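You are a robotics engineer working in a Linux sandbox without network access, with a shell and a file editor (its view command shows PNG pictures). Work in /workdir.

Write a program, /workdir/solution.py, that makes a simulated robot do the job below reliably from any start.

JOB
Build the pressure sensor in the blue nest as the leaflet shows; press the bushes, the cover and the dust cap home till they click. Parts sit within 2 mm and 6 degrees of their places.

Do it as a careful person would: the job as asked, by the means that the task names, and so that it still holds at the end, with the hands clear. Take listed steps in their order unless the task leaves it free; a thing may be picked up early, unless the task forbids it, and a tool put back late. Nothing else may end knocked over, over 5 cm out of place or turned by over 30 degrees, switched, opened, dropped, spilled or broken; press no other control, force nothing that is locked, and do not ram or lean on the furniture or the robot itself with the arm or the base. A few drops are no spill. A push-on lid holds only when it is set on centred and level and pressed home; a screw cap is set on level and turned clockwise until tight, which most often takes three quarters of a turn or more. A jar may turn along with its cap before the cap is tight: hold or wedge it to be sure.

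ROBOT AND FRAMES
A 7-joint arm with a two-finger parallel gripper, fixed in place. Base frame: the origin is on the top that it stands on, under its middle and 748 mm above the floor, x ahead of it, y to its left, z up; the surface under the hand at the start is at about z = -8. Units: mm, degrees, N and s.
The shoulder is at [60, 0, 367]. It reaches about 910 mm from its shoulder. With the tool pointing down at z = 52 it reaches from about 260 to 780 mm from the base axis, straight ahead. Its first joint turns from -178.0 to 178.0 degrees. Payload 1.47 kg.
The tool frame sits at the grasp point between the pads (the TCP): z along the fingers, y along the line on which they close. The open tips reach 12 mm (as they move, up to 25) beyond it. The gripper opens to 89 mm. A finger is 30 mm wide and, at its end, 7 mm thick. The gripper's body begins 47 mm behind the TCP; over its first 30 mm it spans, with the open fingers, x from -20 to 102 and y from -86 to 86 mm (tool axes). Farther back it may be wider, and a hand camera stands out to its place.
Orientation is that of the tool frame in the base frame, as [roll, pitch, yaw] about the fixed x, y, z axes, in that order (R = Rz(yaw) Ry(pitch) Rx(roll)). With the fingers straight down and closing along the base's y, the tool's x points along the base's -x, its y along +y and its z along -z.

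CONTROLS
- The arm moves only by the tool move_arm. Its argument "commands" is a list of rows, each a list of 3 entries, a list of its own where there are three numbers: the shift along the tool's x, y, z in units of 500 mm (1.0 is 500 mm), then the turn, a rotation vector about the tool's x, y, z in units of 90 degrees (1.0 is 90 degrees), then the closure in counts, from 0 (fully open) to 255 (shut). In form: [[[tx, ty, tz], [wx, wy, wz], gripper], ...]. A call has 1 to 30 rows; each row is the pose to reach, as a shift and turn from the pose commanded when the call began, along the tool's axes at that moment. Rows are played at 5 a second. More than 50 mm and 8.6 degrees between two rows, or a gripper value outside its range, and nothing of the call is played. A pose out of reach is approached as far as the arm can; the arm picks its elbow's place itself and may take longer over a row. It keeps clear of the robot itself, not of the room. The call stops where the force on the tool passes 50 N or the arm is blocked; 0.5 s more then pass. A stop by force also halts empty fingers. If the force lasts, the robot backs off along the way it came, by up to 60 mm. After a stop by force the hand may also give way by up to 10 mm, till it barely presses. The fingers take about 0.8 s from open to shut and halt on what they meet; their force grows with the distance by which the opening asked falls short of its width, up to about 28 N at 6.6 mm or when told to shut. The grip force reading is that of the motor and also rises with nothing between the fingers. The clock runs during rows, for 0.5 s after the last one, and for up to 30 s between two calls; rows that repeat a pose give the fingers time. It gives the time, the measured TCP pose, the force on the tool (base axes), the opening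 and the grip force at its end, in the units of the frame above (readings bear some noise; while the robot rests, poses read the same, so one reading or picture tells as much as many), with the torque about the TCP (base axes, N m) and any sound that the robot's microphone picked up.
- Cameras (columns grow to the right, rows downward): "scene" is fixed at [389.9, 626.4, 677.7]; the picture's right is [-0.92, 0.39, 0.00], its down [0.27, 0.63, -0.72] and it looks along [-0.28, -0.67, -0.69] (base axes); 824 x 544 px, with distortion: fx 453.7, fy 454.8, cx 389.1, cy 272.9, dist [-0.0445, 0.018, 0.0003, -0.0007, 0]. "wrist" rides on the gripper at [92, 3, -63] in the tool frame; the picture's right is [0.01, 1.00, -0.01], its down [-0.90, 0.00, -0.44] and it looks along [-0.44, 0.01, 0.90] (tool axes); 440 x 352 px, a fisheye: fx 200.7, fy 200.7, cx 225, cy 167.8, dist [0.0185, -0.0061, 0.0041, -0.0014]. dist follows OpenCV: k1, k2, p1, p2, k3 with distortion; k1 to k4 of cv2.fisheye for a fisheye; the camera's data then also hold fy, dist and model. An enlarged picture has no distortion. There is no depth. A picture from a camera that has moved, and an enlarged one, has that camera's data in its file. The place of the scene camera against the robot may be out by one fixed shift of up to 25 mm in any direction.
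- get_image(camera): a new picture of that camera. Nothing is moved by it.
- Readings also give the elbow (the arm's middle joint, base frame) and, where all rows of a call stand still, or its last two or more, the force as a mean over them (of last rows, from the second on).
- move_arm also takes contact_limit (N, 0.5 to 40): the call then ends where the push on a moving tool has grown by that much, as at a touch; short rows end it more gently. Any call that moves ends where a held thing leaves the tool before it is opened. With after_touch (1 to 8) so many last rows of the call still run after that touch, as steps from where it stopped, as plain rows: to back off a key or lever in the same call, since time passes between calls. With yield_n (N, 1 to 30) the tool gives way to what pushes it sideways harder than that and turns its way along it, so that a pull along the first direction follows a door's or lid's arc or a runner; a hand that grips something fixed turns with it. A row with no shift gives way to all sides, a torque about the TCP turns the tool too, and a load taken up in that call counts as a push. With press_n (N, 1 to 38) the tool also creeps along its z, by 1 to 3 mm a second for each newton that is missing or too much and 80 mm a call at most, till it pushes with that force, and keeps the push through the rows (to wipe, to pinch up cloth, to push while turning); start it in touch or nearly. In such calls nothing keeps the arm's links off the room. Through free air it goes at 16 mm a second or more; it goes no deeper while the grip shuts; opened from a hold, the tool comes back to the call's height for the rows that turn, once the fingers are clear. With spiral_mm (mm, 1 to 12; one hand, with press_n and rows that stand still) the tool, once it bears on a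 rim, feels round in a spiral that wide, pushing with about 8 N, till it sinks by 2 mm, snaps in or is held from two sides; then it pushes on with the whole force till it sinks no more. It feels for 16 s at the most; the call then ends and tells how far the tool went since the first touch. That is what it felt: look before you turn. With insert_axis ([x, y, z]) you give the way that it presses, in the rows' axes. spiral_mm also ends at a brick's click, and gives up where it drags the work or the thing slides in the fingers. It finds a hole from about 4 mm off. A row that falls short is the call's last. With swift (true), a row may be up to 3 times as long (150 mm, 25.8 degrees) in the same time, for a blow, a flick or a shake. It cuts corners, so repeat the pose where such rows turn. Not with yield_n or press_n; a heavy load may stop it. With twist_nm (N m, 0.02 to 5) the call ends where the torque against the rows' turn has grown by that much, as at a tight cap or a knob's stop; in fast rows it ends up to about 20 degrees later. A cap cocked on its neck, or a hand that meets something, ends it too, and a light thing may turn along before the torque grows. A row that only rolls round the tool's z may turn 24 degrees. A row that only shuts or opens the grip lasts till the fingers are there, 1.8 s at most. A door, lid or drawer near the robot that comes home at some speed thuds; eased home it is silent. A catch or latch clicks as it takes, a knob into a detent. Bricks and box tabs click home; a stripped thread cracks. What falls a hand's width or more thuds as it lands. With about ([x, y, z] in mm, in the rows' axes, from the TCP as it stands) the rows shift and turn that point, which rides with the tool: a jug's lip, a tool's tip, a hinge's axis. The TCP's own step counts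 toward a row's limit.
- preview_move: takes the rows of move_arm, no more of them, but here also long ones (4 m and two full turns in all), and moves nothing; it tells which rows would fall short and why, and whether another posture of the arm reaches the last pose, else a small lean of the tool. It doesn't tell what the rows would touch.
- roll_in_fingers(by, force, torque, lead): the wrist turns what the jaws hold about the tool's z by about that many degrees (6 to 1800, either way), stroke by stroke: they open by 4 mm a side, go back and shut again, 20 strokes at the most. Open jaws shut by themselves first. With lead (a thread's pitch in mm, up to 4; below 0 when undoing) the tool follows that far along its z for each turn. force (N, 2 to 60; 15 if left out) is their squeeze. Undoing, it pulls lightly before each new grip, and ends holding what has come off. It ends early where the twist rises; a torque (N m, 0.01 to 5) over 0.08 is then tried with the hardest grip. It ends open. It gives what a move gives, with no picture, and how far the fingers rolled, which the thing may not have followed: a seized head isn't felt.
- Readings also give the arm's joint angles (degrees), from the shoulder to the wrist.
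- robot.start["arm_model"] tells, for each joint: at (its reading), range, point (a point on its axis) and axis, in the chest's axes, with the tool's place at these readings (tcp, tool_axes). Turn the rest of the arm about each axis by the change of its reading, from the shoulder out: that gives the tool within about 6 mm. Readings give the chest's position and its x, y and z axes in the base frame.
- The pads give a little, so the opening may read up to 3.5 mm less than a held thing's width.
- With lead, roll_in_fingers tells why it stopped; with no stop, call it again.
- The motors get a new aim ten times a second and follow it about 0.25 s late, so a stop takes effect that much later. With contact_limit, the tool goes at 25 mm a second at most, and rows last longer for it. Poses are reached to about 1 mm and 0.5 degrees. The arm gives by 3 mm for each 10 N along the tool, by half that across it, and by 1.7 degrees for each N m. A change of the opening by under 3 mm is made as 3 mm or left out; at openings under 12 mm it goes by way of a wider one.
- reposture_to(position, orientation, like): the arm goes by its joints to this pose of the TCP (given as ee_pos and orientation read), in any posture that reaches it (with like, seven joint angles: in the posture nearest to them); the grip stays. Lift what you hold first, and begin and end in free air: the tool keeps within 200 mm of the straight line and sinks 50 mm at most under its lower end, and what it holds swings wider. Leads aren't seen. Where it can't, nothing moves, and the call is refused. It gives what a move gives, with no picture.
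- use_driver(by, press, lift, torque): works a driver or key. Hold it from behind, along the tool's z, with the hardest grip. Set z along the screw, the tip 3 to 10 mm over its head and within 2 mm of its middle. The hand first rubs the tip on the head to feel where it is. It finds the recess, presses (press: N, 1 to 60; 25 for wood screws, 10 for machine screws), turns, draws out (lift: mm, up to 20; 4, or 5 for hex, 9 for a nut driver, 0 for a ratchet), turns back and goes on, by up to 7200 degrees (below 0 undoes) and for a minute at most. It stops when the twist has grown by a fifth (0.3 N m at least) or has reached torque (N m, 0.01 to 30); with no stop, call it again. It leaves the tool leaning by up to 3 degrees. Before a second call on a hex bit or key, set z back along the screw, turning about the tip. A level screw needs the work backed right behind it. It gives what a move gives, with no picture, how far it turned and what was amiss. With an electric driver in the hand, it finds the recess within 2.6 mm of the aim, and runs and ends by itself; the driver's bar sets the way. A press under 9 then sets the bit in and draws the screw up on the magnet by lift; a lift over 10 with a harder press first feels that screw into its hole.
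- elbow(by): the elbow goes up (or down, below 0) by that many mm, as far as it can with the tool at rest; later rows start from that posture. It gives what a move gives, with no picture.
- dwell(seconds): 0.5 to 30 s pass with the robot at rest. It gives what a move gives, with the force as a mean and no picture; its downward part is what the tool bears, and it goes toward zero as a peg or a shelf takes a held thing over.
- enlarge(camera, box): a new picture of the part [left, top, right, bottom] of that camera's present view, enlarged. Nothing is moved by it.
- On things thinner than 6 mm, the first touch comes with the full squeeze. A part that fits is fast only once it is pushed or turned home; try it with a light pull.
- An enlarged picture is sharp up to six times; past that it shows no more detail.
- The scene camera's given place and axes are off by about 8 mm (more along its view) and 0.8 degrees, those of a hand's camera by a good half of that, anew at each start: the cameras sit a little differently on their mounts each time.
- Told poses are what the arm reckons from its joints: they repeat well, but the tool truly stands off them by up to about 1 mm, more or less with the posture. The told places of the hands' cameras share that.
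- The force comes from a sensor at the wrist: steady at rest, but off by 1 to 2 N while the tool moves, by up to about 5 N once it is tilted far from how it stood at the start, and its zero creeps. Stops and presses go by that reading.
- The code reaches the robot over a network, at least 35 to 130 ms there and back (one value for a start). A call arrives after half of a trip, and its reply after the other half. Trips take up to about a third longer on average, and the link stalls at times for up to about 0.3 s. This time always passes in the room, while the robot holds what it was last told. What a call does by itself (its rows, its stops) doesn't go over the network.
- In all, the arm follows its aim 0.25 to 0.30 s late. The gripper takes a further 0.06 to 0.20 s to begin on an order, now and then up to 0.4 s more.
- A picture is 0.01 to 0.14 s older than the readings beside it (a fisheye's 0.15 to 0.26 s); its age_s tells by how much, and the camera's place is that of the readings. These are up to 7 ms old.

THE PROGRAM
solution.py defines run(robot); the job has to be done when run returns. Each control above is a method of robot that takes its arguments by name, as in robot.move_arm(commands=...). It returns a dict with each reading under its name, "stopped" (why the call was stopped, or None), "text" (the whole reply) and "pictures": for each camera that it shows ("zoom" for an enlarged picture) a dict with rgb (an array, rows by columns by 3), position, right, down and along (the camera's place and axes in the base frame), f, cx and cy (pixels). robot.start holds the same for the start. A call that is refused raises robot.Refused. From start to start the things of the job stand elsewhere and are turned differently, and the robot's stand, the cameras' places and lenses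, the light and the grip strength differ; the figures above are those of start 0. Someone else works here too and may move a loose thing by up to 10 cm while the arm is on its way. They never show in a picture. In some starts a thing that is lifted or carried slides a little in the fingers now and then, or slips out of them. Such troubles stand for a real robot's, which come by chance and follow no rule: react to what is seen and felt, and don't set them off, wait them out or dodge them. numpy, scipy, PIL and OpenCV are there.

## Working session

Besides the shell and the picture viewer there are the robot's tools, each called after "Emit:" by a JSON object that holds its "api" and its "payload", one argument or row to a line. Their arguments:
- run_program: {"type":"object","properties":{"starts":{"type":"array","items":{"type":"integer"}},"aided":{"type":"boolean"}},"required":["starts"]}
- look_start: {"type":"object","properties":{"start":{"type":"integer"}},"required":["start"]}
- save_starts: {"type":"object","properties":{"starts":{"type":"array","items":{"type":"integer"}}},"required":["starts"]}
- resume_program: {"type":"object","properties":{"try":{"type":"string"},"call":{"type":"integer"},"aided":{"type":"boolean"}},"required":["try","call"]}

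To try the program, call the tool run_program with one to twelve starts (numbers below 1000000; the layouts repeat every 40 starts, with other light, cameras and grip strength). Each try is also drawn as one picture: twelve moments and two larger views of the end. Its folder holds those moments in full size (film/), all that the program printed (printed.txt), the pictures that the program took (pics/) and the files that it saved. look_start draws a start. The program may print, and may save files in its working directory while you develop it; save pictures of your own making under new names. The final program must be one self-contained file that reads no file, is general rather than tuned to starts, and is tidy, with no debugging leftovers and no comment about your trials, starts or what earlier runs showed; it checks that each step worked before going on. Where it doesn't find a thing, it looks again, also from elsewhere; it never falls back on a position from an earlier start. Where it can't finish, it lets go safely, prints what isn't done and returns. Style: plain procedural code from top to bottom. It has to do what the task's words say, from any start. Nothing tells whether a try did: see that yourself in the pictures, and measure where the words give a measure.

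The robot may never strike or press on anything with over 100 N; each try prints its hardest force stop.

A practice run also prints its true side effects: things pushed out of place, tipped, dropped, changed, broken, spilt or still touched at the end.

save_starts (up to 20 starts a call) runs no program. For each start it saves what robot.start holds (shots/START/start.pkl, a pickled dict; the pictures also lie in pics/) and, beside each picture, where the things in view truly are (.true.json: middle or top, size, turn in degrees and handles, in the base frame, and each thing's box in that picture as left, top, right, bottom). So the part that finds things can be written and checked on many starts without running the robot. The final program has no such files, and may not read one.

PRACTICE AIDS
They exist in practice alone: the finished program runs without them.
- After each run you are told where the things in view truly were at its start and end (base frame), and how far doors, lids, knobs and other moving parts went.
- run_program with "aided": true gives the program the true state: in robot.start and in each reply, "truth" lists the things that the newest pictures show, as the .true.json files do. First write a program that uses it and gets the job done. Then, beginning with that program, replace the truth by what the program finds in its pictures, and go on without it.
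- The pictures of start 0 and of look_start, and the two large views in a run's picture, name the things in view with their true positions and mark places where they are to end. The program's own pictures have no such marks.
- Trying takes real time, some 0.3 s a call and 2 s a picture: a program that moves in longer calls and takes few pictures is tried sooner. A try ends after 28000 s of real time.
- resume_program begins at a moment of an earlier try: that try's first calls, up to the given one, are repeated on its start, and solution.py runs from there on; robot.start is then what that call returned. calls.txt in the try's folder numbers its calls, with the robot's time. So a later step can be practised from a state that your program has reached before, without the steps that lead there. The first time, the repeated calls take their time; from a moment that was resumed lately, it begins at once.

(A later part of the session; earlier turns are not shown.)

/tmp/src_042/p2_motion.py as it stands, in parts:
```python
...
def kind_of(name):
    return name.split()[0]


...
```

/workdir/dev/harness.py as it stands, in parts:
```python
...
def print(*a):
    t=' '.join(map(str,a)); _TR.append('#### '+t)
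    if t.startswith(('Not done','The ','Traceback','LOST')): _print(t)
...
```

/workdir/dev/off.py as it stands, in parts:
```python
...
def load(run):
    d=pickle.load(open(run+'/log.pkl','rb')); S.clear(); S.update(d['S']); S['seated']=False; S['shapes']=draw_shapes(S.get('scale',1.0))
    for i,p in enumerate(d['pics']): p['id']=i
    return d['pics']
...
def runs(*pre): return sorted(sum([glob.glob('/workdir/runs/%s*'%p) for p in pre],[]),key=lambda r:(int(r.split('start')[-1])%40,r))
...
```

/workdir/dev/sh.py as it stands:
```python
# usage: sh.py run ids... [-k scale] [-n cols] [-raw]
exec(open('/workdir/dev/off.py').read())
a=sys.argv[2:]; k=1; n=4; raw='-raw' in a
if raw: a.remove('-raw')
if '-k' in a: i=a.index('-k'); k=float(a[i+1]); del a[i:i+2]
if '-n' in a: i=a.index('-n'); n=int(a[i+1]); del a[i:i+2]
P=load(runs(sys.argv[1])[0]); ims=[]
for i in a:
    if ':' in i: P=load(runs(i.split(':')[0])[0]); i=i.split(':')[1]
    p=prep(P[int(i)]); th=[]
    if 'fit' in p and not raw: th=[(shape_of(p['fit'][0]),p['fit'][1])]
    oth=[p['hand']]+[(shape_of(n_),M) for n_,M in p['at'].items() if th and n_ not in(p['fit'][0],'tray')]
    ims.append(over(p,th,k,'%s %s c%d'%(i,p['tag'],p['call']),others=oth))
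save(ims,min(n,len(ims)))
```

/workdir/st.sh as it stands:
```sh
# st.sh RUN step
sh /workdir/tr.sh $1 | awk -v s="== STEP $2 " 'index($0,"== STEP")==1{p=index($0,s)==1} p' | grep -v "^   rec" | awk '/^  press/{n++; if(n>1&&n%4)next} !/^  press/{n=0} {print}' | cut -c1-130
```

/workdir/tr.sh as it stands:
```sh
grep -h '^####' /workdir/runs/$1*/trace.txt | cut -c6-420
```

```bash
cd /workdir; cat > sk.sh <<'EOF'
# sk.sh RUN step: short form
sh /workdir/st.sh $1 "$2" | grep -v "^  seat\|^  press\|^  ease" | sed 's/  at grip \[.*\] /  at /; s/; the commanded.*//; s/^  see \[\([0-9]*\)\]/ s\1/; s/ err \[.*\] tilt/ T/; s/^  held \([0-9]*\) \[\(.*\)\]/ h\1 [\2]/; s/  */ /g; s/\(grip [0-9.]* [0-9.]*\) .*/\1/' | tr '\n' ';' | sed 's/;[a-z]* *[12]* misfit/\nM/g'; echo
EOF
sh sk.sh 043_start111 ring; sh sk.sh 043_start102 ring
```

```text
== STEP ring call 641; s149 1.0 lean 0.0 T 0; s150 0.99 lean 0.0 T 0; at -0.1 slant 60; grip 20.3 20.1; h151 [-0.25 0.06 -0.09 0.1 -0.21 0.12] 0.86; s153 1.0 lean 0.0 T 0; s154 0.92 lean 90.0 T 90; s155 0.94 lean 89.9 T 90;The TUMBLED ring 90 call 675 1188.7; s156 0.95 lean 89.9 T 90
M [282.4 -25.2 89.9] t 1190.9; s157 0.95 lean 89.8 T 90; at 0.18 slant 1; grip 20.3 20.1; h158 [ 0.69 -0.1 0.46 -0.15 0.08 0.1 ] 0.82; s160 1.0 lean 0.0 T 0; s161 0.7 lean 0.0 T 0; s162 0.93 lean 90.2 T 90; s163 0.98 lean 90.2 T 90
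M [250.6 -25.2 90.2] t 1263.6; s164 0.98 lean 90.1 T 90; at 0.27 slant 33; grip 20.3 9.2; ! 716 [547.2, 167.8, 35.6] stopped in row 3: the held thing left the tool;LOST ring 11.9 [534. 149. 8.]; s165 0.97 lean 90.2 T 90
M [250.6 -26.1 90.2] t 1287.1; s166 0.96 lean 90.1 T 90; at -0.26 slant 15; grip 20.3 20.4; h167 [-0.19 0.11 0.34 -0.04 -0.07 0.03] 0.86; s169 1.0 lean 0.0 T 0; s170 0.71 lean 0.1 T 0; s171 0.86 lean 90.3 T 90; s172 0.81 lean 90.2 T 90
M [250.1 -25.4 90.2] t 1348.8; s173 0.81 lean 90.1 T 90; at 0.55 slant 10; grip 20.3 19.7; h174 [ 0.14 0.07 -0.47 0.1 0.04 0.19] 0.7; s176 0.7 lean 0.1 T 0; s177 0.96 lean 91.0 T 90; s178 0.84 lean 90.9 T 90
M [252.4 -19.6 90.9] t 1408.4; s179 0.97 lean 90.3 T 90; at -0.11 slant 0; grip 20.3 19.7; h180 [ 0.18 -0.08 0.04 -0.16 0.07 0.26] 0.91; s182 0.72 lean 0.1 T 0; s183 0.91 lean 89.9 T 90; s184 0.96 lean 89.9 T 90
M [274. -25.9 89.9] t 1472.7; s185 0.92 lean 89.7 T 90; at 0.21 slant 10; grip 20.3 19.7; h186 [-0.01 0.26 0.32 -0.32 0.15 0.16] 0.94; s188 0.71 lean 0.0 T 0; s193 0.88 lean 89.8 T 90; s194 0.81 lean 89.9 T 90
M [275. -25.8 89.9] t 1561.5; s195 0.83 lean 89.7 T 90; at -0.41 slant 15; grip 20.3 20.4; h196 [-1.14 0.11 0.3 0.18 -0.04 -0.19] 0.69; s198 0.82 lean 0.0 T 0; s199 0.87 lean 90.1 T 90; s200 0.82 lean 90.1 T 90
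M [311.7 -25.4 90.1] t 1631.8; s201 0.84 lean 90.1 T 90; at 0.44 slant 1; grip 20.3 19.7; h202 [ 0.37 0.17 0.22 0.17 -0.09 0.2 ] 0.69; s204 0.82 lean 0.1 T 0; s205 0.96 lean 89.8 T 90; s206 0.96 lean 89.8 T 90
M [316.3 -25.9 89.8] t 1690.3; s207 0.85 lean 90.2 T 90; at 0.13 slant 40; grip 20.3 11.9; s209 0.8 lean 0.0 T 0; s210 0.94 lean 89.8 T 90; s211 0.95 lean 89.8 T 90
M [316.4 -25.8 89.8] t 1727.1; s212 0.86 lean 90.2 T 90; at 0.21 slant 40; grip 20.3 11.9; s214 0.83 lean 0.0 T 0; s215 0.97 lean 89.9 T 90; s216 0.96 lean 89.8 T 90
M [316.3 -25.9 89.8] t 1762.9; s217 0.85 lean 90.1 T 90; at 0.02 slant 40; grip 20.3 11.9; s219 0.78 lean 0.0 T 0; s220 0.95 lean 90.2 T 90; s221 0.95 lean 90.2 T 90
M [309.4 -25.8 90.2] t 1798.7; s222 0.96 lean 90.2 T 90; at -0.35 slant 15; grip 20.3 20.4; h223 [ 0.32 -0.14 -0.19 -0.22 -0.34 0.67] 0.84; s225 0.77 lean 0.0 T 0; s226 0.91 lean 90.1 T 90; s227 0.98 lean 90.2 T 90
M [296. -25.4 90.2] t 1872.3; s228 0.98 lean 90.1 T 90; at 0.12 slant 10; grip 20.3 19.7; h229 [-0.2 0.04 0. 0.17 -0.2 0.47] 0.89; s231 0.73 lean 0.1 T 0; s236 0.89 lean 89.9 T 90; s237 0.8 lean 89.8 T 90
M [291.9 -25.3 89.8] t 1974.4; s238 0.81 lean 89.9 T 90; at 0.02 slant 10; grip 20.3 20.1; h239 [-0.15 0.11 0.13 0.07 -0.17 0.02] 0.77; s244 0.98 lean 89.9 T 90; s245 0.98 lean 89.8 T 90
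M [323.5 -25.7 89.8] t 2075.4; s246 0.99 lean 89.9 T 90; at -0.15 slant 0; grip 20.3 19.7; h247 [ 0.11 0.08 0.34 0. -0.01 0.15] 0.88; s249 1.0 lean 0.1 T 0; s253 0.96 lean 89.8 T 90; s254 0.99 lean 89.8 T 90
M [318.8 -25.5 89.8] t 2177.8; s255 0.95 lean 89.9 T 90; at -0.1 slant 15; grip 20.3 20.4; h256 [-0.24 0. -0.02 0.12 -0.09 0.06] 0.84; s258 0.95 lean 90.1 T 90; s259 0.88 lean 0.1 T 0; s260 0.95 lean 90.1 T 90
M [327.3 -25.7 90.1] t 2252.7; s261 0.94 lean 90.2 T 90; at 0.23 slant 0; grip 20.3 19.7; h262 [-0.06 0.21 0.54 -0.09 -0.19 0.1 ] 0.88; s265 0.86 lean 0.1 T 0; s268 0.93 lean 89.9 T 90; s269 0.8 lean 89.8 T 90
M [332.6 -25.6 89.8] t 2352.6; s270 0.83 lean 89.9 T 90; at -0.27 slant 0; grip 20.3 19.7; h271 [-0.09 -0.02 0.37 -0.09 0.04 0.06] 0.73; s274 0.84 lean 0.1 T 0; s277 0.92 lean 90.1 T 90; s278 0.8 lean 90.2 T 90
M [333.4 -25.8 90.2] t 2450.4; s279 0.82 lean 90.1 T 90; at 0.2 slant 15; grip 20.3 20.4; h280 [-0.5 0.09 -0.4 0.1 -0.06 0.16] 0.68; s282 0.95 lean 89.9 T 90; s283 0.85 lean 0.1 T 0; s284 0.94 lean 89.8 T 90
M [337.5 -25.7 89.8] t 2504.3; s285 0.86 lean 90.1 T 90; at 0.02 slant 40; grip 20.3 11.2; s287 0.96 lean 90.1 T 90; s288 0.87 lean 0.1 T 0;Not done: the ring could not be fitted, nor what follows it.;
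== STEP ring call 1180; s248 1.0 lean 0.0 T 0; s249 0.99 lean 0.0 T 0; at -0.05 slant 60; grip 19.1 18.5; REFUSED reposture_to it found no way there; nothing moved [ 192. -392. 72.] [-83. 32. 2. 121. 27. 52. 26.]; REFUSED reposture_to it found no way there; nothing moved [ 192. -392. 100.] [-83. 28. 2. 121. 26. 55. 28.]; REFUSED reposture_to it found no way there; nothing moved [ 192. -392. 150.] [-83. 21. 1. 122. 25. 61. 31.]; REFUSED reposture_to it found no way there; nothing moved [ 192. -392. 230.] [-84. 12. 1. 119. 22. 72. 35.]; h250 [-0.26 -1.01 0.12 -0.25 -0.07 0.85] 0.89; s252 1.0 lean 0.0 T 0; s253 0.92 lean 0.1 T 180; s254 0.85 lean 0.0 T 180; s255 0.87 lean 0.0 T 180; at 0.65 slant 60; grip 19.1 18.5; REFUSED reposture_to it found no way there; nothing moved [ 183. -376. 100.] [-85. 17. 3. 141. 57. 35. 40.]; h256 [-0.21 -1.12 0.22 -0.28 -0.11 0.13] 0.89; s258 1.0 lean 0.0 T 0; s259 0.93 lean 0.1 T 0; s260 0.99 lean 0.0 T 0; s261 1.0 lean 0.0 T 0; at -0.29 slant 60; grip 19.1 18.5; REFUSED reposture_to it found no way there; nothing moved [ 225. -389. 72.] [-61. 37. -1. 110. -12. 61. -14.]; REFUSED reposture_to it found no way there; nothing moved [ 225. -389. 100.] [-61. 34. -1. 111. -12. 65. -15.]; REFUSED reposture_to it found no way there; nothing moved [ 225. -389. 150.] [-61. 28. -1. 110. -11. 71. -16.]; h262 [ 0.15 -1.12 0.64 -0.15 -0.15 -0. ] 0.84; s264 1.0 lean 0.0 T 0; s265 0.86 lean 89.4 T 90; s266 0.98 lean 89.7 T 90;The TUMBLED ring 90 call 1277 2297.2; s267 0.99 lean 89.6 T 90
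M [282.7 -24.1 89.6] t 2299.5; s268 0.97 lean 89.8 T 90; at 0.01 slant 1; grip 19.1 18.5; h269 [-0.01 -1.05 0.1 -0. 0. 0.01] 0.9; s271 1.0 lean 0.0 T 0; s273 0.64 lean 17.9 T 90; s274 0.5 lean 17.9 T 90; s275 0.31 lean 17.9 T 90; REFUSED reposture_to it found no way there; nothing moved [ 281. -153. 319.] [-35. -41. 0. 153. 0. 68. 1.]; REFUSED reposture_to it found no way there; nothing moved [ 281. -153. 319.] [-35. -41. 0. 153. 0. 68. 1.]; REFUSED reposture_to it found no way there; nothing moved [ 281. -153. 319.] [-35. -41. 0. 153. 0. 68. 1.]; REFUSED reposture_to it found no way there; nothing moved [ 281. -153. 319.] [-35. -41. 0. 153. 0. 68. 1.]; REFUSED reposture_to it found no way there; nothing moved [ 233. -156. 380.] [-38. -48. -0. 146. -4. 85. -52.]; REFUSED reposture_to it found no way there; nothing moved [ 234. -120. 315.] [-34. -70. -0. 168. -0. 72. 1.]; REFUSED reposture_to it found no way there; nothing moved [ 234. -120. 315.] [-34. -70. -0. 168. -0. 72. 1.]; REFUSED reposture_to it found no way there; nothing moved [ 234. -120. 315.] [-34. -70. -0. 168. -0. 72. 1.]; REFUSED reposture_to it found no way there; nothing moved [ 234. -120. 315.] [-34. -70. -0. 168. -0. 72. 1.]; REFUSED reposture_to it found no way there; nothing moved [ 233. -156. 380.] [-38. -48. -0. 146. -4. 85. -52.]; s277 0.96 lean 89.9 T 90; s278 0.81 lean 90.2 T 90
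M [276.3 -24.5 90.2] t 2420.1; s279 0.86 lean 90.2 T 90; at -0.02 slant 40; grip 19.1 10.8; s281 1.0 lean 0.0 T 0; s283 0.65 lean 17.4 T 90; s284 0.49 lean 17.4 T 90; s285 0.33 lean 17.4 T 90; REFUSED reposture_to it found no way there; nothing moved [ 281. -153. 319.] [-35. -41. 0. 153. 0. 68. 1.]; REFUSED reposture_to it found no way there; nothing moved [ 281. -153. 319.] [-35. -41. 0. 153. 0. 68. 1.]; REFUSED reposture_to it found no way there; nothing moved [ 281. -153. 319.] [-35. -41. 0. 153. 0. 68. 1.]; REFUSED reposture_to it found no way there; nothing moved [ 281. -153. 319.] [-35. -41. 0. 153. 0. 68. 1.]; REFUSED reposture_to it found no way there; nothing moved [ 233. -156. 380.] [-38. -47. -0. 146. -4. 85. -52.]; REFUSED reposture_to it found no way there; nothing moved [ 234. -120. 315.] [-34. -70. -0. 168. -0. 72. 1.]; REFUSED reposture_to it found no way there; nothing moved [ 234. -120. 315.] [-34. -70. -0. 168. -0. 72. 1.]; REFUSED reposture_to it found no way there; nothing moved [ 234. -120. 315.] [-34. -70. -0. 168. -0. 72. 1.]; REFUSED reposture_to it found no way there; nothing moved [ 234. -120. 315.] [-34. -70. -0. 168. -0. 72. 1.]; REFUSED reposture_to it found no way there; nothing moved [ 233. -156. 380.] [-38. -47. -0. 146. -4. 85. -52.]; s287 0.96 lean 89.8 T 90; s288 0.82 lean 90.2 T 90
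M [275.9 -24.5 90.2] t 2505.3; s289 0.87 lean 90.2 T 90; at 0.39 slant 40; grip 19.1 10.8; s291 1.0 lean 0.0 T 0; s296 0.8 lean 90.3 T 90; s297 0.82 lean 90.2 T 90
M [276.1 -24.5 90.2] t 2578.7; s298 0.94 lean 89.5 T 90; at -0.01 slant 40; grip 19.1 10.8; s300 1.0 lean 0.0 T 0; s305 0.84 lean 90.5 T 90; s306 0.81 lean 90.2 T 90
M [276.1 -24.3 90.2] t 2655.2; s307 0.87 lean 90.2 T 90; at 0.07 slant 40; grip 19.1 10.8; s309 1.0 lean 0.0 T 0; s310 0.81 lean 90.2 T 90; s311 0.82 lean 90.2 T 90
M [276.2 -24.7 90.2] t 2693.3; s312 0.87 lean 90.2 T 90; at -0.37 slant 40; grip 19.1 10.8; s314 1.0 lean 0.0 T 0; s319 0.84 lean 90.3 T 90; s320 0.82 lean 90.2 T 90
M [275.9 -24.8 90.2] t 2767.2; s321 0.87 lean 90.2 T 90; at 0.43 slant 40; grip 19.1 10.8; s323 1.0 lean 0.0 T 0; s325 0.65 lean 17.3 T 90; s326 0.49 lean 17.3 T 90; s327 0.31 lean 17.3 T 90; REFUSED reposture_to it found no way there; nothing moved [ 281. -153. 319.] [-35. -41. 0. 153. 0. 68. 1.]; REFUSED reposture_to it found no way there; nothing moved [ 281. -153. 319.] [-35. -41. 0. 153. 0. 68. 1.]; REFUSED reposture_to it found no way there; nothing moved [ 281. -153. 319.] [-35. -41. 0. 153. 0. 68. 1.]; REFUSED reposture_to it found no way there; nothing moved [ 281. -153. 319.] [-35. -41. 0. 153. 0. 68. 1.]; REFUSED reposture_to it found no way there; nothing moved [ 233. -156. 380.] [-38. -47. -0. 146. -4. 85. -52.]; REFUSED reposture_to it found no way there; nothing moved [ 234. -120. 315.] [-34. -70. -0. 168. -0. 72. 1.]; REFUSED reposture_to it found no way there; nothing moved [ 234. -120. 315.] [-34. -70. -0. 168. -0. 72. 1.]; REFUSED reposture_to it found no way there; nothing moved [ 234. -120. 315.] [-34. -70. -0. 168. -0. 72. 1.]; REFUSED reposture_to it found no way there; nothing moved [ 234. -120. 315.]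 [-34. -70. -0. 168. -0. 72. 1.]; REFUSED reposture_to it found no way there; nothing moved [ 233. -156. 380.] [-38. -47. -0. 146. -4. 85. -52.]; s329 0.96 lean 90.2 T 90; s330 0.82 lean 89.8 T 90
M [283.2 -24.7 89.8] t 2849.4; s331 0.96 lean 89.9 T 90; at -0.14 slant 30; ! 1480 [205.8, -357.7, 25.7] stopped in row 2: the held thing left the tool; grip 19.1 10.8; s333 1.0 lean 0.0 T 0; s334 0.93 lean 90.6 T 90; s335 0.83 lean 90.4 T 90
M [347.2 -24.2 90.4] t 2891.3; s336 0.96 lean 89.9 T 90; at -0.06 slant 1; grip 19.1 18.5; h337 [ 0.06 -1.17 0.24 0.16 -0.05 0.11] 0.86; s339 1.0 lean 0.1 T 0; s340 0.88 lean 89.5 T 90; s341 0.99 lean 89.6 T 90
M [350.9 -24.5 89.6] t 2960.6; s342 0.93 lean 89.8 T 90; at 0.16 slant 15; grip 19.1 18.9; h343 [ 0.17 -0.91 -0.49 0.23 0.23 0.02] 0.9; s345 1.0 lean 0.0 T 0; s346 0.88 lean 89.7 T 90; s347 0.96 lean 89.9 T 90
M [306.5 -24.2 89.9] t 3038.1; s348 0.95 lean 90.2 T 90; at 0.3 slant 10; grip 19.1 18.5; h349 [ 0.3 -1.15 -0.84 0.17 0.94 0.24] 0.84; s351 1.0 lean 0.0 T 0; s353 0.64 lean 18.5 T 90; s354 0.5 lean 18.5 T 90; s355 0.34 lean 18.5 T 90; s357 0.89 lean 89.9 T 90; s358 0.83 lean 89.9 T 90
M [306. -24.6 89.9] t 3149.9; s359 0.8 lean 90.3 T 90; at -0.22 slant 14; grip 19.1 18.9; h360 [ 0.22 -1.07 0.1 -0.17 0.18 -0.06] 0.68; s362 1.0 lean 0.1 T 0; s363 0.93 lean 90.1 T 90; s364 0.94 lean 90.2 T 90
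M [313.6 -24.2 90.2] t 3234.0; s365 0.98 lean 90.3 T 90; at 0.06 slant 50; grip 19.1 11.2; s367 1.0 lean 0.0 T 0; s369 0.66 lean 17.9 T 90; s370 0.51 lean 17.9 T 90; s371 0.34 lean 17.9 T 90; s373 0.79 lean 90.1 T 90; s374 0.98 lean 90.1 T 90
M [307.1 -24.4 90.1] t 3319.4; s375 0.96 lean 89.8 T 90; at 0.55 slant 1; grip 19.1 18.5; h376 [ 0.13 -1.11 -0.26 0.2 0.08 0.29] 0.9; s378 0.81 lean 90.4 T 90; s379 0.81 lean 90.2 T 90
M [298.7 -24.5 90.2] t 3394.6; s380 0.82 lean 90.3 T 90; at 0.18 slant 0; grip 19.1 18.5; h381 [ 0.53 -0.75 0.13 -0.19 0.24 -0.24] 0.72; s387 0.87 lean 89.7 T 90; s388 0.82 lean 89.8 T 90
M [307. -24.6 89.8] t 3486.3; s389 0.78 lean 89.7 T 90; at 0.1 slant 10; grip 19.1 18.5; h390 [-0.45 -1.24 0.34 -0.09 0.19 0.14] 0.7; s392 0.85 lean 90.6 T 90; s393 0.82 lean 90.3 T 90
M [315.6 -24.7 90.3] t 3557.1; s394 0.81 lean 90.2 T 90; at -0.39 slant 1; grip 19.1 18.5; h395 [ 0.07 -0.96 -0.07 -0.07 0.18 0.61] 0.67; s397 0.87 lean 89.4 T 90; s398 0.97 lean 89.6 T 90
M [318.6 -24.3 89.6] t 3631.7; s399 0.95 lean 89.8 T 90; at -0.26 slant 0; grip 19.1 18.5; h400 [ 0.12 -0.98 -0.07 0.26 0.04 0.29] 0.93; s402 0.92 lean 90.4 T 90; s403 0.94 lean 90.3 T 90
M [332.1 -24.5 90.3] t 3701.9; s404 0.97 lean 90.3 T 90; at -0.1 slant 10; grip 19.1 18.5; h405 [-0.13 -1. -0.19 0.18 0.04 -0.01] 0.79; s409 0.65 lean 65.1 T 90; s410 0.63 lean 65.1 T 90; s411 0.68 lean 65.1 T 90; REFUSED reposture_to it found no way there; nothing moved [ 284. -147. 319.] [-33. -41. 0. 153. 0. 68. 1.]; REFUSED reposture_to it found no way there; nothing moved [ 284. -147. 319.] [-33. -41. 0. 153. 0. 68. 1.]; REFUSED reposture_to it found no way there; nothing moved [ 284. -147. 319.] [-33. -41. 0. 153. 0. 68. 1.]; REFUSED reposture_to it found no way there; nothing moved [ 284. -147. 319.] [-33. -41.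 0. 153. 0. 68. 1.]; REFUSED reposture_to it found no way there; nothing moved [ 217. -120. 380.] [-25. -48. -0. 146. -10. 94. -41.]; REFUSED reposture_to it found no way there; nothing moved [ 237. -116. 315.] [-33. -70. -0. 168. -0. 72. 1.]; REFUSED reposture_to it found no way there; nothing moved [ 237. -116. 315.] [-33. -70. -0. 168. -0. 72. 1.]; REFUSED reposture_to it found no way there; nothing moved [ 237. -116. 315.] [-33. -70. -0. 168. -0. 72. 1.]; REFUSED reposture_to it found no way there; nothing moved [ 237. -116. 315.] [-33. -70. -0. 168. -0. 72. 1.]; REFUSED reposture_to it found no way there; nothing moved [ 217. -120. 380.] [-25. -48. -0. 146. -10. 94. -41.]; REFUSED reposture_to it found no way there; nothing moved [ 224. -107. 276.] [-33. -61. 0. 169. 0. 72. 1.]; REFUSED reposture_to it found no way there; nothing moved [ 224. -107. 276.] [-33. -61. 0. 169. 0. 72. 1.]; REFUSED reposture_to it found no way there; nothing moved [ 224. -107. 276.] [-33. -61. 0. 169. 0. 72. 1.]; REFUSED reposture_to it found no way there; nothing moved [ 224. -107. 276.] [-33. -61. 0. 169. 0. 72. 1.]; REFUSED reposture_to it found no way there; nothing moved [ 224. -107. 380.] [-33. -59. 0. 151. 0. 88. 1.]; REFUSED reposture_to it found no way there; nothing moved [ 215. -130. 249.] [-40. -57. 0. 172. 0. 65. 1.]; REFUSED reposture_to it found no way there; nothing moved [ 215. -130. 249.] [-40. -57. 0. 172. 0. 65. 1.]; REFUSED reposture_to it found no way there; nothing moved [ 215. -130. 249.] [-40. -57. 0. 172. 0. 65. 1.]; REFUSED reposture_to it found no way there; nothing moved [ 215. -130. 249.] [-40. -57. 0. 172. 0. 65. 1.]; REFUSED reposture_to it found no way there; nothing moved [ 215. -130. 380.] [-40. -58. 0. 151. 0. 87. 1.]; s415 0.83 lean 34.8 T 90; s416 0.98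 lean 34.4 T 90
M [ 36.8 -19.1 34.4] t 3864.1; REFUSED reposture_to it found no way there; nothing moved [ 285. -145. 319.] [-33. -41. 0. 153. 0. 68. 1.]; REFUSED reposture_to it found no way there; nothing moved [ 285. -145. 319.] [-33. -41. 0. 153. 0. 68. 1.]; REFUSED reposture_to it found no way there; nothing moved [ 285. -145. 319.] [-33. -41. 0. 153. 0. 68. 1.]; REFUSED reposture_to it found no way there; nothing moved [ 285. -145. 319.] [-33. -41. 0. 153. 0. 68. 1.]; REFUSED reposture_to it found no way there; nothing moved [ 285. -145. 380.] [-33. -42. 0. 144. 0. 79. 1.]; REFUSED reposture_to it found no way there; nothing moved [ 238. -114. 315.] [-32. -70. -0. 168. -0. 72. 1.]; REFUSED reposture_to it found no way there; nothing moved [ 238. -114. 315.] [-32. -70. -0. 168. -0. 72. 1.]; REFUSED reposture_to it found no way there; nothing moved [ 238. -114. 315.] [-32. -70. -0. 168. -0. 72. 1.]; REFUSED reposture_to it found no way there; nothing moved [ 238. -114. 315.] [-32. -70. -0. 168. -0. 72. 1.]; REFUSED reposture_to it found no way there; nothing moved [ 238. -114. 380.] [-32. -67. -0. 157. -0. 80. 1.];Not done: the ring could not be fitted, nor what follows it.;
```

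```bash
cd /workdir && sed -i 's/grep -v "^  seat/grep -v "REFUSED\\|^  seat/' sk.sh; python3 dev/sh.py 043_start102 273 274 275 409 410 411 415 416 -k 0.8 -n 4; grep "rec \(273\|274\|275\|409\|41[0156]\) " runs/043_start102/trace.txt; sh sk.sh 043_start111 "bush 1"; sh sk.sh 043_start111 "bush 2"; sh sk.sh 043_start111 block;  sh sk.sh 043_start111 board
```

```text
####    rec 273 block [(0, 0.33, 0), (87, 0.58, 54), (177, 0.53, 31), (17, 0.35, 7), (36, 0.48, 26), (59, 0.53, 30), (87, 0.58, 54), (131, 0.68, 78), (177, 0.53, 31)]
####    rec 273 bush [(0, 0.6, 63), (84, 0.73, 89), (179, 0.5, 12), (19, 0.61, 66), (34, 0.6, 53), (62, 0.59, 53), (87, 0.67, 82), (134, 0.56, 46), (179, 0.5, 12)]
####    rec 273 ring [(0, 0.41, 33), (93, 0.41, 24), (18, 0.64, 107), (35, 0.51, 60), (58, 0.61, 87)]
####    rec 274 ring [(0, 0.2, -111), (90, 0.28, -2), (20, 0.43, 115), (29, 0.5, 157), (52, 0.37, 44)]
####    rec 275 ring [(0, 0.27, -44), (89, 0.16, -113), (10, 0.31, -9), (27, 0.31, 0), (64, 0.26, -40)]
####    rec 409 block [(0, 0.44, 42), (88, 0.36, 3), (172, 0.69, 55), (15, 0.55, 51), (40, 0.7, 78), (65, 0.46, 25), (88, 0.36, 3), (128, 0.37, 12), (172, 0.69, 55)]
####    rec 409 bush [(0, 0.5, 32), (83, 0.47, 30), (177, 0.27, -22), (13, 0.45, 35), (35, 0.58, 38), (59, 0.45, 22), (87, 0.46, 28), (131, 0.44, 21), (177, 0.27, -22)]
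####    rec 409 ring [(0, 0.32, 2), (88, 0.49, 50), (14, 0.55, 56), (36, 0.59, 53), (65, 0.65, 60)]
####    rec 410 ring [(0, 0.14, -198), (94, 0.27, -70), (18, 0.16, -165), (33, 0.2, -111), (61, 0.63, 243)]
####    rec 411 ring [(0, 0.13, -179), (97, 0.65, 247), (16, 0.16, -183), (41, 0.15, -123), (58, 0.68, 327)]
####    rec 415 ring [(0, 0.23, -53), (90, 0.3, 2), (15, 0.22, -72), (35, 0.33, -13), (59, 0.25, -29)]
== STEP bush 1 call 81; s30 0.97 lean 0.0 T 0; s31 0.91 lean 0.0 T 0; at -0.09 slant 60; grip 17.1 16.7; h32 [-0.36 -0.06 -0.16 -0.05 -0.29 0.33] 0.86; s34 1.0 lean 0.0 T 3; s35 0.86 lean 81.1 T 81; s36 0.98 lean 0.0 T 0; s37 0.92 lean 81.4 T 81;The TUMBLED bush 1 81 call 116 185.3; s38 0.92 lean 81.4 T 81
M [252.2 -7. 81.4] t 187.6; s39 0.87 lean 81.7 T 81; at -0.43 slant 62; grip 17.1 16.0; h40 [ 0.49 -0.05 0.04 0.19 -0.06 -0.45] 0.88; s42 1.0 lean 0.1 T 3; s43 0.91 lean 0.0 T 0; s44 0.99 lean 0.0 T 0; s45 0.94 lean 0.0 T 0
M [264. -13.6 0. ] t 251.9; s46 0.93 lean 0.0 T 0; at -0.7 slant 0; grip 17.1 16.3; h47 [ 0.57 -0.18 -0.56 0.03 0.37 0.38] 0.85; h48 [-0.01 0.01 -0.05 0.05 0.03 0.4 ] 0.9; down (0, 0) [ 0.01 0.13 -6. ] [ 0.2 0.1 -0.2] [-0.2, -0.2, -0.3]; s50 0.99 lean 0.1 T 0
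M [0.3 1.3 0.1] t 288.2; ! 191 [359.7, 270.6, 47.2] None snap; s52 0.99 lean 0.0 T 0
M [0.2 0.1 0. ] t 316.8;
== STEP bush 2 call 198; s54 0.94 lean 0.0 T 0; s55 0.98 lean 0.0 T 0; at 0.27 slant 60; grip 17.1 16.0; h56 [-0.04 -0.24 -0.53 0.08 -0.25 -0.07] 0.88; s58 0.69 lean 0.0 T 0; s59 0.87 lean 81.6 T 81; s60 0.99 lean 0.0 T 0; s61 0.92 lean 81.7 T 81; s62 0.93 lean 81.9 T 81; s63 0.96 lean 81.7 T 81; at 0.23 slant 28; grip 12.7 0.0; s64 0.92 lean 81.8 T 81; s65 0.95 lean 81.6 T 81; at 0.4 slant 28; grip 12.7 0.0; s66 0.88 lean 81.7 T 81; s67 0.95 lean 81.7 T 81; at 0.12 slant 28; grip 12.7 0.0; s68 0.92 lean 81.8 T 81; s69 0.96 lean 81.7 T 81; at -0.12 slant 28; grip 12.7 0.0;The TUMBLED bush 2 82 call 285 486.4; s70 0.92 lean 81.8 T 81
M [281.5 -6.9 81.8] t 491.0; s71 0.89 lean 82.0 T 81; at 0.37 slant 12; grip 17.1 15.6; h72 [-0.58 -0.07 0.45 -0.13 -0.22 -0.24] 0.82; s74 0.69 lean 0.0 T 0; s75 0.9 lean 0.0 T 0; s76 1.0 lean 0.0 T 0; s77 0.94 lean 0.0 T 0
M [286.7 -13.7 0. ] t 554.0; s78 0.94 lean 0.0 T 0; at 0.03 slant 0; grip 17.1 17.3; h79 [ 0.73 -0.28 -0.33 -0.23 0.31 -0.54] 0.8; h80 [ 0.03 0.15 0. -0.06 0.09 -0.39] 0.81; down (0, 0) [ 0.13 0.11 -6.11] [ 0. -0.1 0.2] [-0.1, -0.2, -0.1]; s82 0.99 lean 0.1 T 0
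M [0.2 1.6 0.3] t 589.6; ! 359 [274.7, 263.0, 47.2] None snap; s84 0.98 lean 0.0 T 0
M [0.1 0.2 0.2] t 617.4;
== STEP block call 366; s86 0.93 lean 0.0 T 0; s87 0.9 lean 0.0 T 0; at 0.7 slant 30; grip 10.7 10.9; h88 [-0.3 -0.08 0.25 -0.05 -0.08 -0.08] 0.78; s90 1.0 lean 0.0 T 0; s91 0.87 lean 90.1 T 90; s92 1.0 lean 0.0 T 0; s93 0.9 lean 89.9 T 90; s94 0.88 lean 89.9 T 90; s95 0.99 lean 89.8 T 90; at -0.04 slant 60; grip 10.7 10.9; h96 [ 10.46 -0.38 -12.14 -0.39 19.45 0.23] 0.72; s98 1.0 lean 0.0 T 0; s99 0.89 lean 90.1 T 90; s100 0.99 lean 0.0 T 0; s101 0.93 lean 90.2 T 90; s102 0.98 lean 89.6 T 90; at 0.24 slant 60; grip 10.7 10.9; h103 [-6.12 0.19 6.69 -0.32 19.33 0.59] 0.82; s105 0.69 lean 0.0 T 0; s106 0.9 lean 96.9 T 90; s107 0.99 lean 0.0 T 0; s108 0.95 lean 90.2 T 90; s109 0.93 lean 90.3 T 90; at 0.27 slant 0; grip 25.7 25.5; h110 [-0.19 -0.02 0.17 -0.03 -0.12 0.05] 0.7; s112 1.0 lean 0.0 T 0; s113 0.69 lean 0.1 T 0; s114 0.9 lean 89.4 T 90; s115 1.0 lean 0.0 T 0; s116 0.94 lean 89.9 T 90; s117 0.92 lean 90.1 T 90; at 3.9 slant 60;The TUMBLED block 90 call 496 891.4; s118 0.94 lean 89.8 T 90
M [274.9 -21. 89.8] t 896.7; s119 0.94 lean 90.2 T 90; at 0.11 slant 60; grip 25.7 25.5; h120 [ 0.54 0.13 0.04 -0.19 -0.3 0.03] 0.77; s122 0.74 lean 0.1 T 0; s123 0.96 lean 0.0 T 0; s124 0.95 lean 0.0 T 0
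M [279.1 -26.7 60.4] t 946.8; s125 0.95 lean 0.0 T 0; at 0.53 slant 0; grip 25.7 25.5; h126 [ 0.12 -0.08 0.09 -0.05 0.25 0.02] 0.81; h127 [ 0.05 0.08 0.1 -0.01 -0.02 0.03] 0.79; down (0, 0) [-0.23 0.07 -3.12] [ 0.1 -0.1 0.2] [0.3, -0.7, -0.3]; s129 0.96 lean 0.1 T 0
M [ 0.3 -0.1 0.2] t 979.4;
== STEP board call 555; s131 0.95 lean 0.0 T 0; s132 0.88 lean 0.0 T 0; at 0.66 slant 40; grip 12.8 12.9; h133 [-0.6 0.13 0.7 -0.2 0.05 -0.15] 0.89; s135 0.98 lean 133.9 T 134; s136 0.96 lean 133.6 T 134;The TUMBLED board 134 call 586 1037.4; s137 0.95 lean 133.6 T 134
M [141.8 -19.9 173.5] t 1039.6; s138 0.59 lean 133.9 T 134; at 0.38 slant 24; grip 38.5 38.4; h139 [ -2.78 -0.12 -1.95 -0.03 -21.59 0.27] 0.73; s141 0.97 lean 0.1 T 0; s142 0.96 lean 0.0 T 0
M [130.2 -34.4 163.3] t 1081.7; s143 0.93 lean 0.0 T 0; at 0.2 slant 0; grip 12.8 12.9; h144 [-0.26 -0.14 0.27 0.02 -0.3 -0.19] 0.88; h145 [ 0.14 -0.1 0.11 -0.14 -0.01 -0.07] 0.85; down (0, 0) [0.5 0.2 0.37] [-0. -0.2 0.2] [-0.1, -0.5, -0.2]; s147 0.91 lean 0.4 T 0
M [ 0.4 -1. 0.5] t 1119.4;
```

View /workdir/view/s.png

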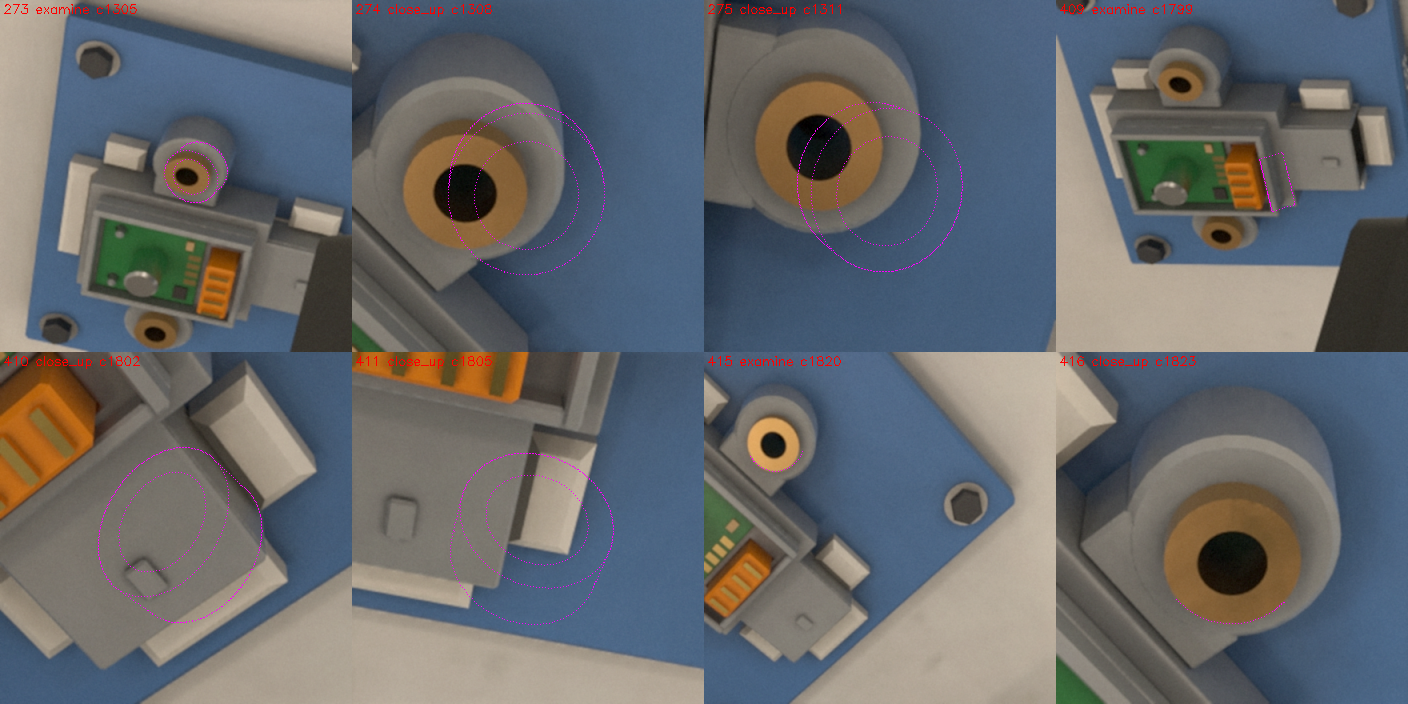

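```bash
cd /workdir && sh sk.sh 043_start102 block | sed -n '2,$p' | cut -c1-420;  sh sk.sh 043_start102 board | sed -n '2,$p' | cut -c1-330; grep -B2 -A2 "passed its limit" runs/043_start102/trace.txt | grep -v "^####    !" | cut -c1-200; python3 - <<'EOF'
exec(open('/workdir/dev/off.py').read())
import re,collections
D=collections.defaultdict(list)
for r in runs('041','042','032'):
    P=load(r); T=open(r+'/trace.txt').read()
    for i,s,l in re.findall(r'see \[(\d+)\] (\S+) lean (\S+)',T):
        p=P[int(i)]
        if p['tag']=='examine' and not('110' in r and p['fit'][0]=='block'): D[kind_of(p['fit'][0])].append(float(s))
for k,v in D.items(): print(k,len(v),sorted(v)[:8])
EOF
```

```text
M [158. -6.7 179.7] t 882.2; s117 1.0 lean 178.0 ; at -0.02 slant 2; grip 10.0 10.1; h118 [ 1.33 -0.49 -1.16 -0.1 1.6 0. ] 0.42; s120 0.99 lean 179.6 T 180; s121 1.0 lean 179.6 T 180
M [159.8 -6.6 179.6] t 931.9; s122 0.99 lean 178.5 T 180; at -0.25 slant 62; grip 10.0 10.1; h123 [ 0.39 -1.64 -0.01 -0.2 -0.4 0.16] 0.89; s125 0.83 lean 90.2 T 90; s126 0.86 lean 89.7 T 90
M [159.8 -12.9 90.5] t 981.2; s127 0.94 lean 90.3 T 90; at -0.45 slant 60; grip 10.0 10.1; h128 [ 0.08 -0.68 -0.29 -0.2 7.41 0.76] 0.7; s130 0.99 lean 0.1 T 0; s131 0.95 lean 0.0 T 0
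M [159.5 -25. 18.9] t 1032.4; s132 0.91 lean 0.0 T 0; at -0.02 slant 10; grip 24.1 24.1; h133 [ 0.07 -1.14 -0.02 -0.07 -0.01 0.4 ] 0.84; h134 [ 0.03 0.08 -0.02 -0.03 0.08 -0.03] 0.86; down (0, 0) [-0.01 -0.27 -2.94] [-0.1 -0. 0.3] [-0.3, 0.6, -1.1]; s136 0.96 lean 0.6 T 0
M [0.1 0.6 0.6] t 1065.1;
M [301.6 -18.4 164.1] t 1164.6; s147 0.81 lean 135.1 T 135; at -0.03 slant 25; grip 35.2 34.6; h148 [-0.28 -0.89 -0.15 -0.45 -0.43 0.02] 0.79; s150 1.0 lean 134.9 T 135; s151 1.0 lean 135.0 T 135
M [292.1 -18.7 139.8] t 1212.5; s152 1.0 lean 134.9 T 135; at 0.17 slant 25; grip 35.2 34.6; h153 [ 0.42 -1. 0.33 -0.17 0.52 0.47] 0.89; s155 0.99 lean 134.9 T 135; s156 1.0 lean 134.9 T 135
M [294.2 -18.9 139.8] t 1260.0; s157 1.0 lean 135.0 T 135; at 0.29 slant 5; grip 35.2 34.6; h158 [ 0.24 -1.06 -0.24 -0.43 1.59 0.41] 0.83; s160 0.99 lean 134.9 T 135; s161 1.0 lean 134.8 T 135
M [294.3 -19.1 135.7] t 1304.1; s162 1.0 lean 135.0 T 135; at -0.01 slant 25; grip 35.2 34.6; h163 [-0.28 -1.18 0.05 -0.13 0.47 0.37] 0.9; s165 0.91 lean 135.2 T 135; s166 0.96 lean 135.1 T 135
M [272.9 -18.4 150.2] t 1350.6; s167 0.72 lean 135.2 T 135; at -0.2 slant 25; grip 35.2 35.3; h168 [ 0.73 -1.05 -0.42 -0.9 -0.94 0.52] 0.64; s170 1.0 lean 179.6 T 180; s171 1.0 lean 179.6 T 180
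M [294.7 -17.9 180. ] t 1398.5; s172 0.94 lean 179.8 T 180; at 0.26 slant 40; grip 35.2 35.3; h173 [-0.15 -0.89 -0.18 -0.18 4.16 0.23] 0.89; s175 0.99 lean 134.9 T 135; s176 1.0 lean 135.0 T 135
M [292.4 -18.8 139.8] t 1453.2; s177 0.8 lean 134.8 T 135; at 0.31 slant 25; grip 35.2 34.6; h178 [ 0.24 -1.1 -0.25 -0.63 -0.54 0.19] 0.78; s180 1.0 lean 135.1 T 135; s181 1.0 lean 134.8 T 135
M [292.1 -18.5 177.6] t 1501.9; s182 0.6 lean 135.2 T 135; at 0.07 slant 25; grip 35.2 34.6; h183 [-0.16 -0.99 0.21 -0.36 -0.36 0.09] 0.55; s185 0.8 lean 132.9 T 135; s186 0.93 lean 135.1 T 135
M [293.6 -18.3 160.1] t 1553.7; s187 0.84 lean 135.2 T 135; at -0.11 slant 25; grip 35.2 35.3; h188 [-0.09 -0.97 -0.28 -0.32 -0.25 -0.09] 0.81; s190 1.0 lean 179.3 T 180; s191 1.0 lean 179.7 T 180
M [274.5 -17.9 179.8] t 1600.9; s192 0.92 lean 179.6 T 180; at 0.06 slant 40; grip 35.2 35.3; h193 [-0.08 -0.77 0.04 -0.51 -0.11 -0.24] 0.8; s195 0.96 lean 134.9 T 135; s196 1.0 lean 134.7 T 135
M [276.4 -18.5 134.7] t 1655.8; s197 1.0 lean 135.2 T 135; at 0.11 slant 25; grip 35.2 34.6; h198 [ 0.3 -1.01 0.12 -0.11 0.41 0.45] 0.89; s200 0.99 lean 134.9 T 135; s201 1.0 lean 135.0 T 135
M [278.3 -19. 139.1] t 1702.3; s202 1.0 lean 135.0 T 135; at 0.29 slant 25; grip 35.2 34.6; ! 991 [213.0, -338.6, 87.5] the held thing left the tool;LOST board 0.0 [ 206. -335. 55.]; s203 0.0 lean 107.9 T 135; s204 0.0 lean 107.9 T 135; s206 0.94 lean 135.2 T 135; s207 0.98 lean 0.0 T 0; s208 0.8 lean 135.4 T 135
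M [253.3 -19.9 139.9] t 1763.1; s209 0.63 lean 135.2 T 135; at 0.08 slant 25; grip 35.2 35.3; h210 [ 0.04 -1.04 0.06 -0.51 -0.86 -0.13] 0.57; ! 1023 [127.7, -328.1, 42.8] stopped in row 8: the held thing left the tool;LOST board 0.0 [ 141. -340. 14.]; s211 0.02 lean 90.1 T 134; s212 0.12 lean 90.1 T 134; s214 0.93 lean 133.7 T 1
M [278.8 -18.7 162.8] t 1815.9; s216 0.59 lean 134.0 T 134; at 0.04 slant 24; grip 36.2 36.0; h217 [-0.06 -0.9 -0.2 -0.25 -0.27 -0.59] 0.52; s219 1.0 lean 134.4 T 134; s220 1.0 lean 134.1 T 134
M [291.6 -18.8 162.6] t 1863.5; s221 1.0 lean 133.8 T 134; at 0.26 slant 24; grip 36.2 36.0; h222 [ 0.37 -1.24 0.14 0.02 0.16 0.48] 0.95; s224 0.94 lean 133.7 T 134; s225 1.0 lean 0.0 T 0; s226 0.94 lean 133.5 T 134
M [289.9 -18.9 137. ] t 1923.7; s227 0.81 lean 133.9 T 134; at 0.02 slant 24; grip 36.2 36.0; h228 [-0.17 -1.16 2.1 -0.25 -0.04 -0.25] 0.83; s230 0.99 lean 179.8 T 180; s231 1.0 lean 0.1 T 0; s232 1.0 lean 179.5 T 180
M [303. -18.4 179.8] t 1980.9; s233 0.98 lean 179.7 T 180; at 0.15 slant 30; grip 35.2 35.3; h234 [-1.07 -0.37 7.83 0.04 17.94 -0.23] 0.76; ! 1136 [200.4, -395.8, 52.5] stopped in row 4: the held thing left the tool;LOST board 0.0 [ 183. -380. 28.]; s235 0.05 lean 90.0 T 0; s236 0.0 lean 90.0 T 0; s238 1.0 lean 0.0 T 0; s239 0.8
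M [272.7 -32.2 96.8] t 2050.4; s242 0.81 lean 0.0 T 0; at -0.13 slant 0; grip 12.1 11.9; h243 [-0.18 -1.22 0.18 -0.26 -0.59 -0.07] 0.77; h244 [ 0.25 0.11 -0.21 0.23 -0.01 0.05] 0.79; down (0, 0) [ 0.52 0.11 -0.09] [ 0.1 -0.2 0.2] [-0.7, 1.8, -1.4]; s246 0.87 lean 0.7 T 0
M [ 0.3 -0.9 0.7] t 2084.2;
404 688.9 mov [268.3, -61.4, 51.5] [-179.6, 0.6, -88.6] F[-0.6, -0.5, -0.9] w16.1 g28.2 j[-29, 11, 22, 175, 31, -6, 50] {'contact_limit': 3} stopped in row 4: the force on the tool changed by as much 
####   down (0, 0) [  0.08   0.19 -12.34] [0.1 0.  0. ] [-0.6, -0.5, -0.9]
405 691.9 mov [267.5, -61.6, 42.2] [-179.9, 0.7, -88.7] F[0.5, -1.5, -3.0] w16.1 g27.6 j[-30, 15, 22, 174, 30, -9, 50] {'press_n': 6, 'spiral_mm': 2.5, 'insert_axis': [0.01102699320839074, 0.005615693
####   spiral [ 0.36  1.04 -3.05] [-0.2 -0.1  0.1] [0.5, -1.5, -3.0]
406 693.1 mov [268.2, -61.4, 42.0] [-179.7, 0.6, -88.7] F[-0.8, 0.0, -0.8] w22.8 g0.1 j[-30, 15, 22, 174, 30, -10, 50]   
--
419 711.6 mov [269.4, -61.0, 46.0] [-179.8, 0.1, -13.3] F[-1.5, 1.0, 15.5] w0.0 g21.9 j[-18, 12, 2, 176, 3, -8, -5]   
####   press 1.02 [-0.1  0.2] [-1.5, 1.0, 15.5] False 0.0
420 712.5 mov [267.7, -60.9, 45.3] [-179.8, 0.3, -13.3] F[0.3, 0.1, -0.6] w0.0 g22.1 j[-18, 12, 2, 176, 3, -8, -5]  stopped in row 2: the force on the tool passed its limit at 52 N (the readings are f
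####   press 0.32 [-1.8  0.5] [0.3, 0.1, -0.6] True 0.0
421 713.5 mov [268.4, -60.5, 46.6] [-179.8, 0.2, -13.3] F[-0.5, 0.0, -0.8] w0.0 g22.2 j[-18, 12, 2, 176, 3, -7, -5]   
board 27 [0.74, 0.82, 0.82, 0.83, 0.84, 0.84, 0.85, 0.87]
seal 83 [0.98, 0.98, 0.98, 0.99, 0.99, 0.99, 1.0, 1.0]
gasket 25 [0.94, 0.95, 0.96, 0.96, 0.96, 0.97, 0.97, 0.97]
block 27 [0.76, 0.79, 0.79, 0.81, 0.83, 0.85, 0.86, 0.87]
bush 48 [0.74, 0.77, 0.77, 0.78, 0.79, 0.8, 0.8, 0.82]
ring 24 [0.95, 0.97, 0.97, 0.98, 0.98, 0.98, 0.98, 0.99]
cap 25 [0.69, 0.71, 0.76, 0.76, 0.79, 0.79, 0.79, 0.81]
housing 25 [0.65, 0.66, 0.68, 0.69, 0.69, 0.69, 0.69, 0.7]
cover 23 [0.72, 0.73, 0.77, 0.79, 0.8, 0.8, 0.81, 0.82]
```

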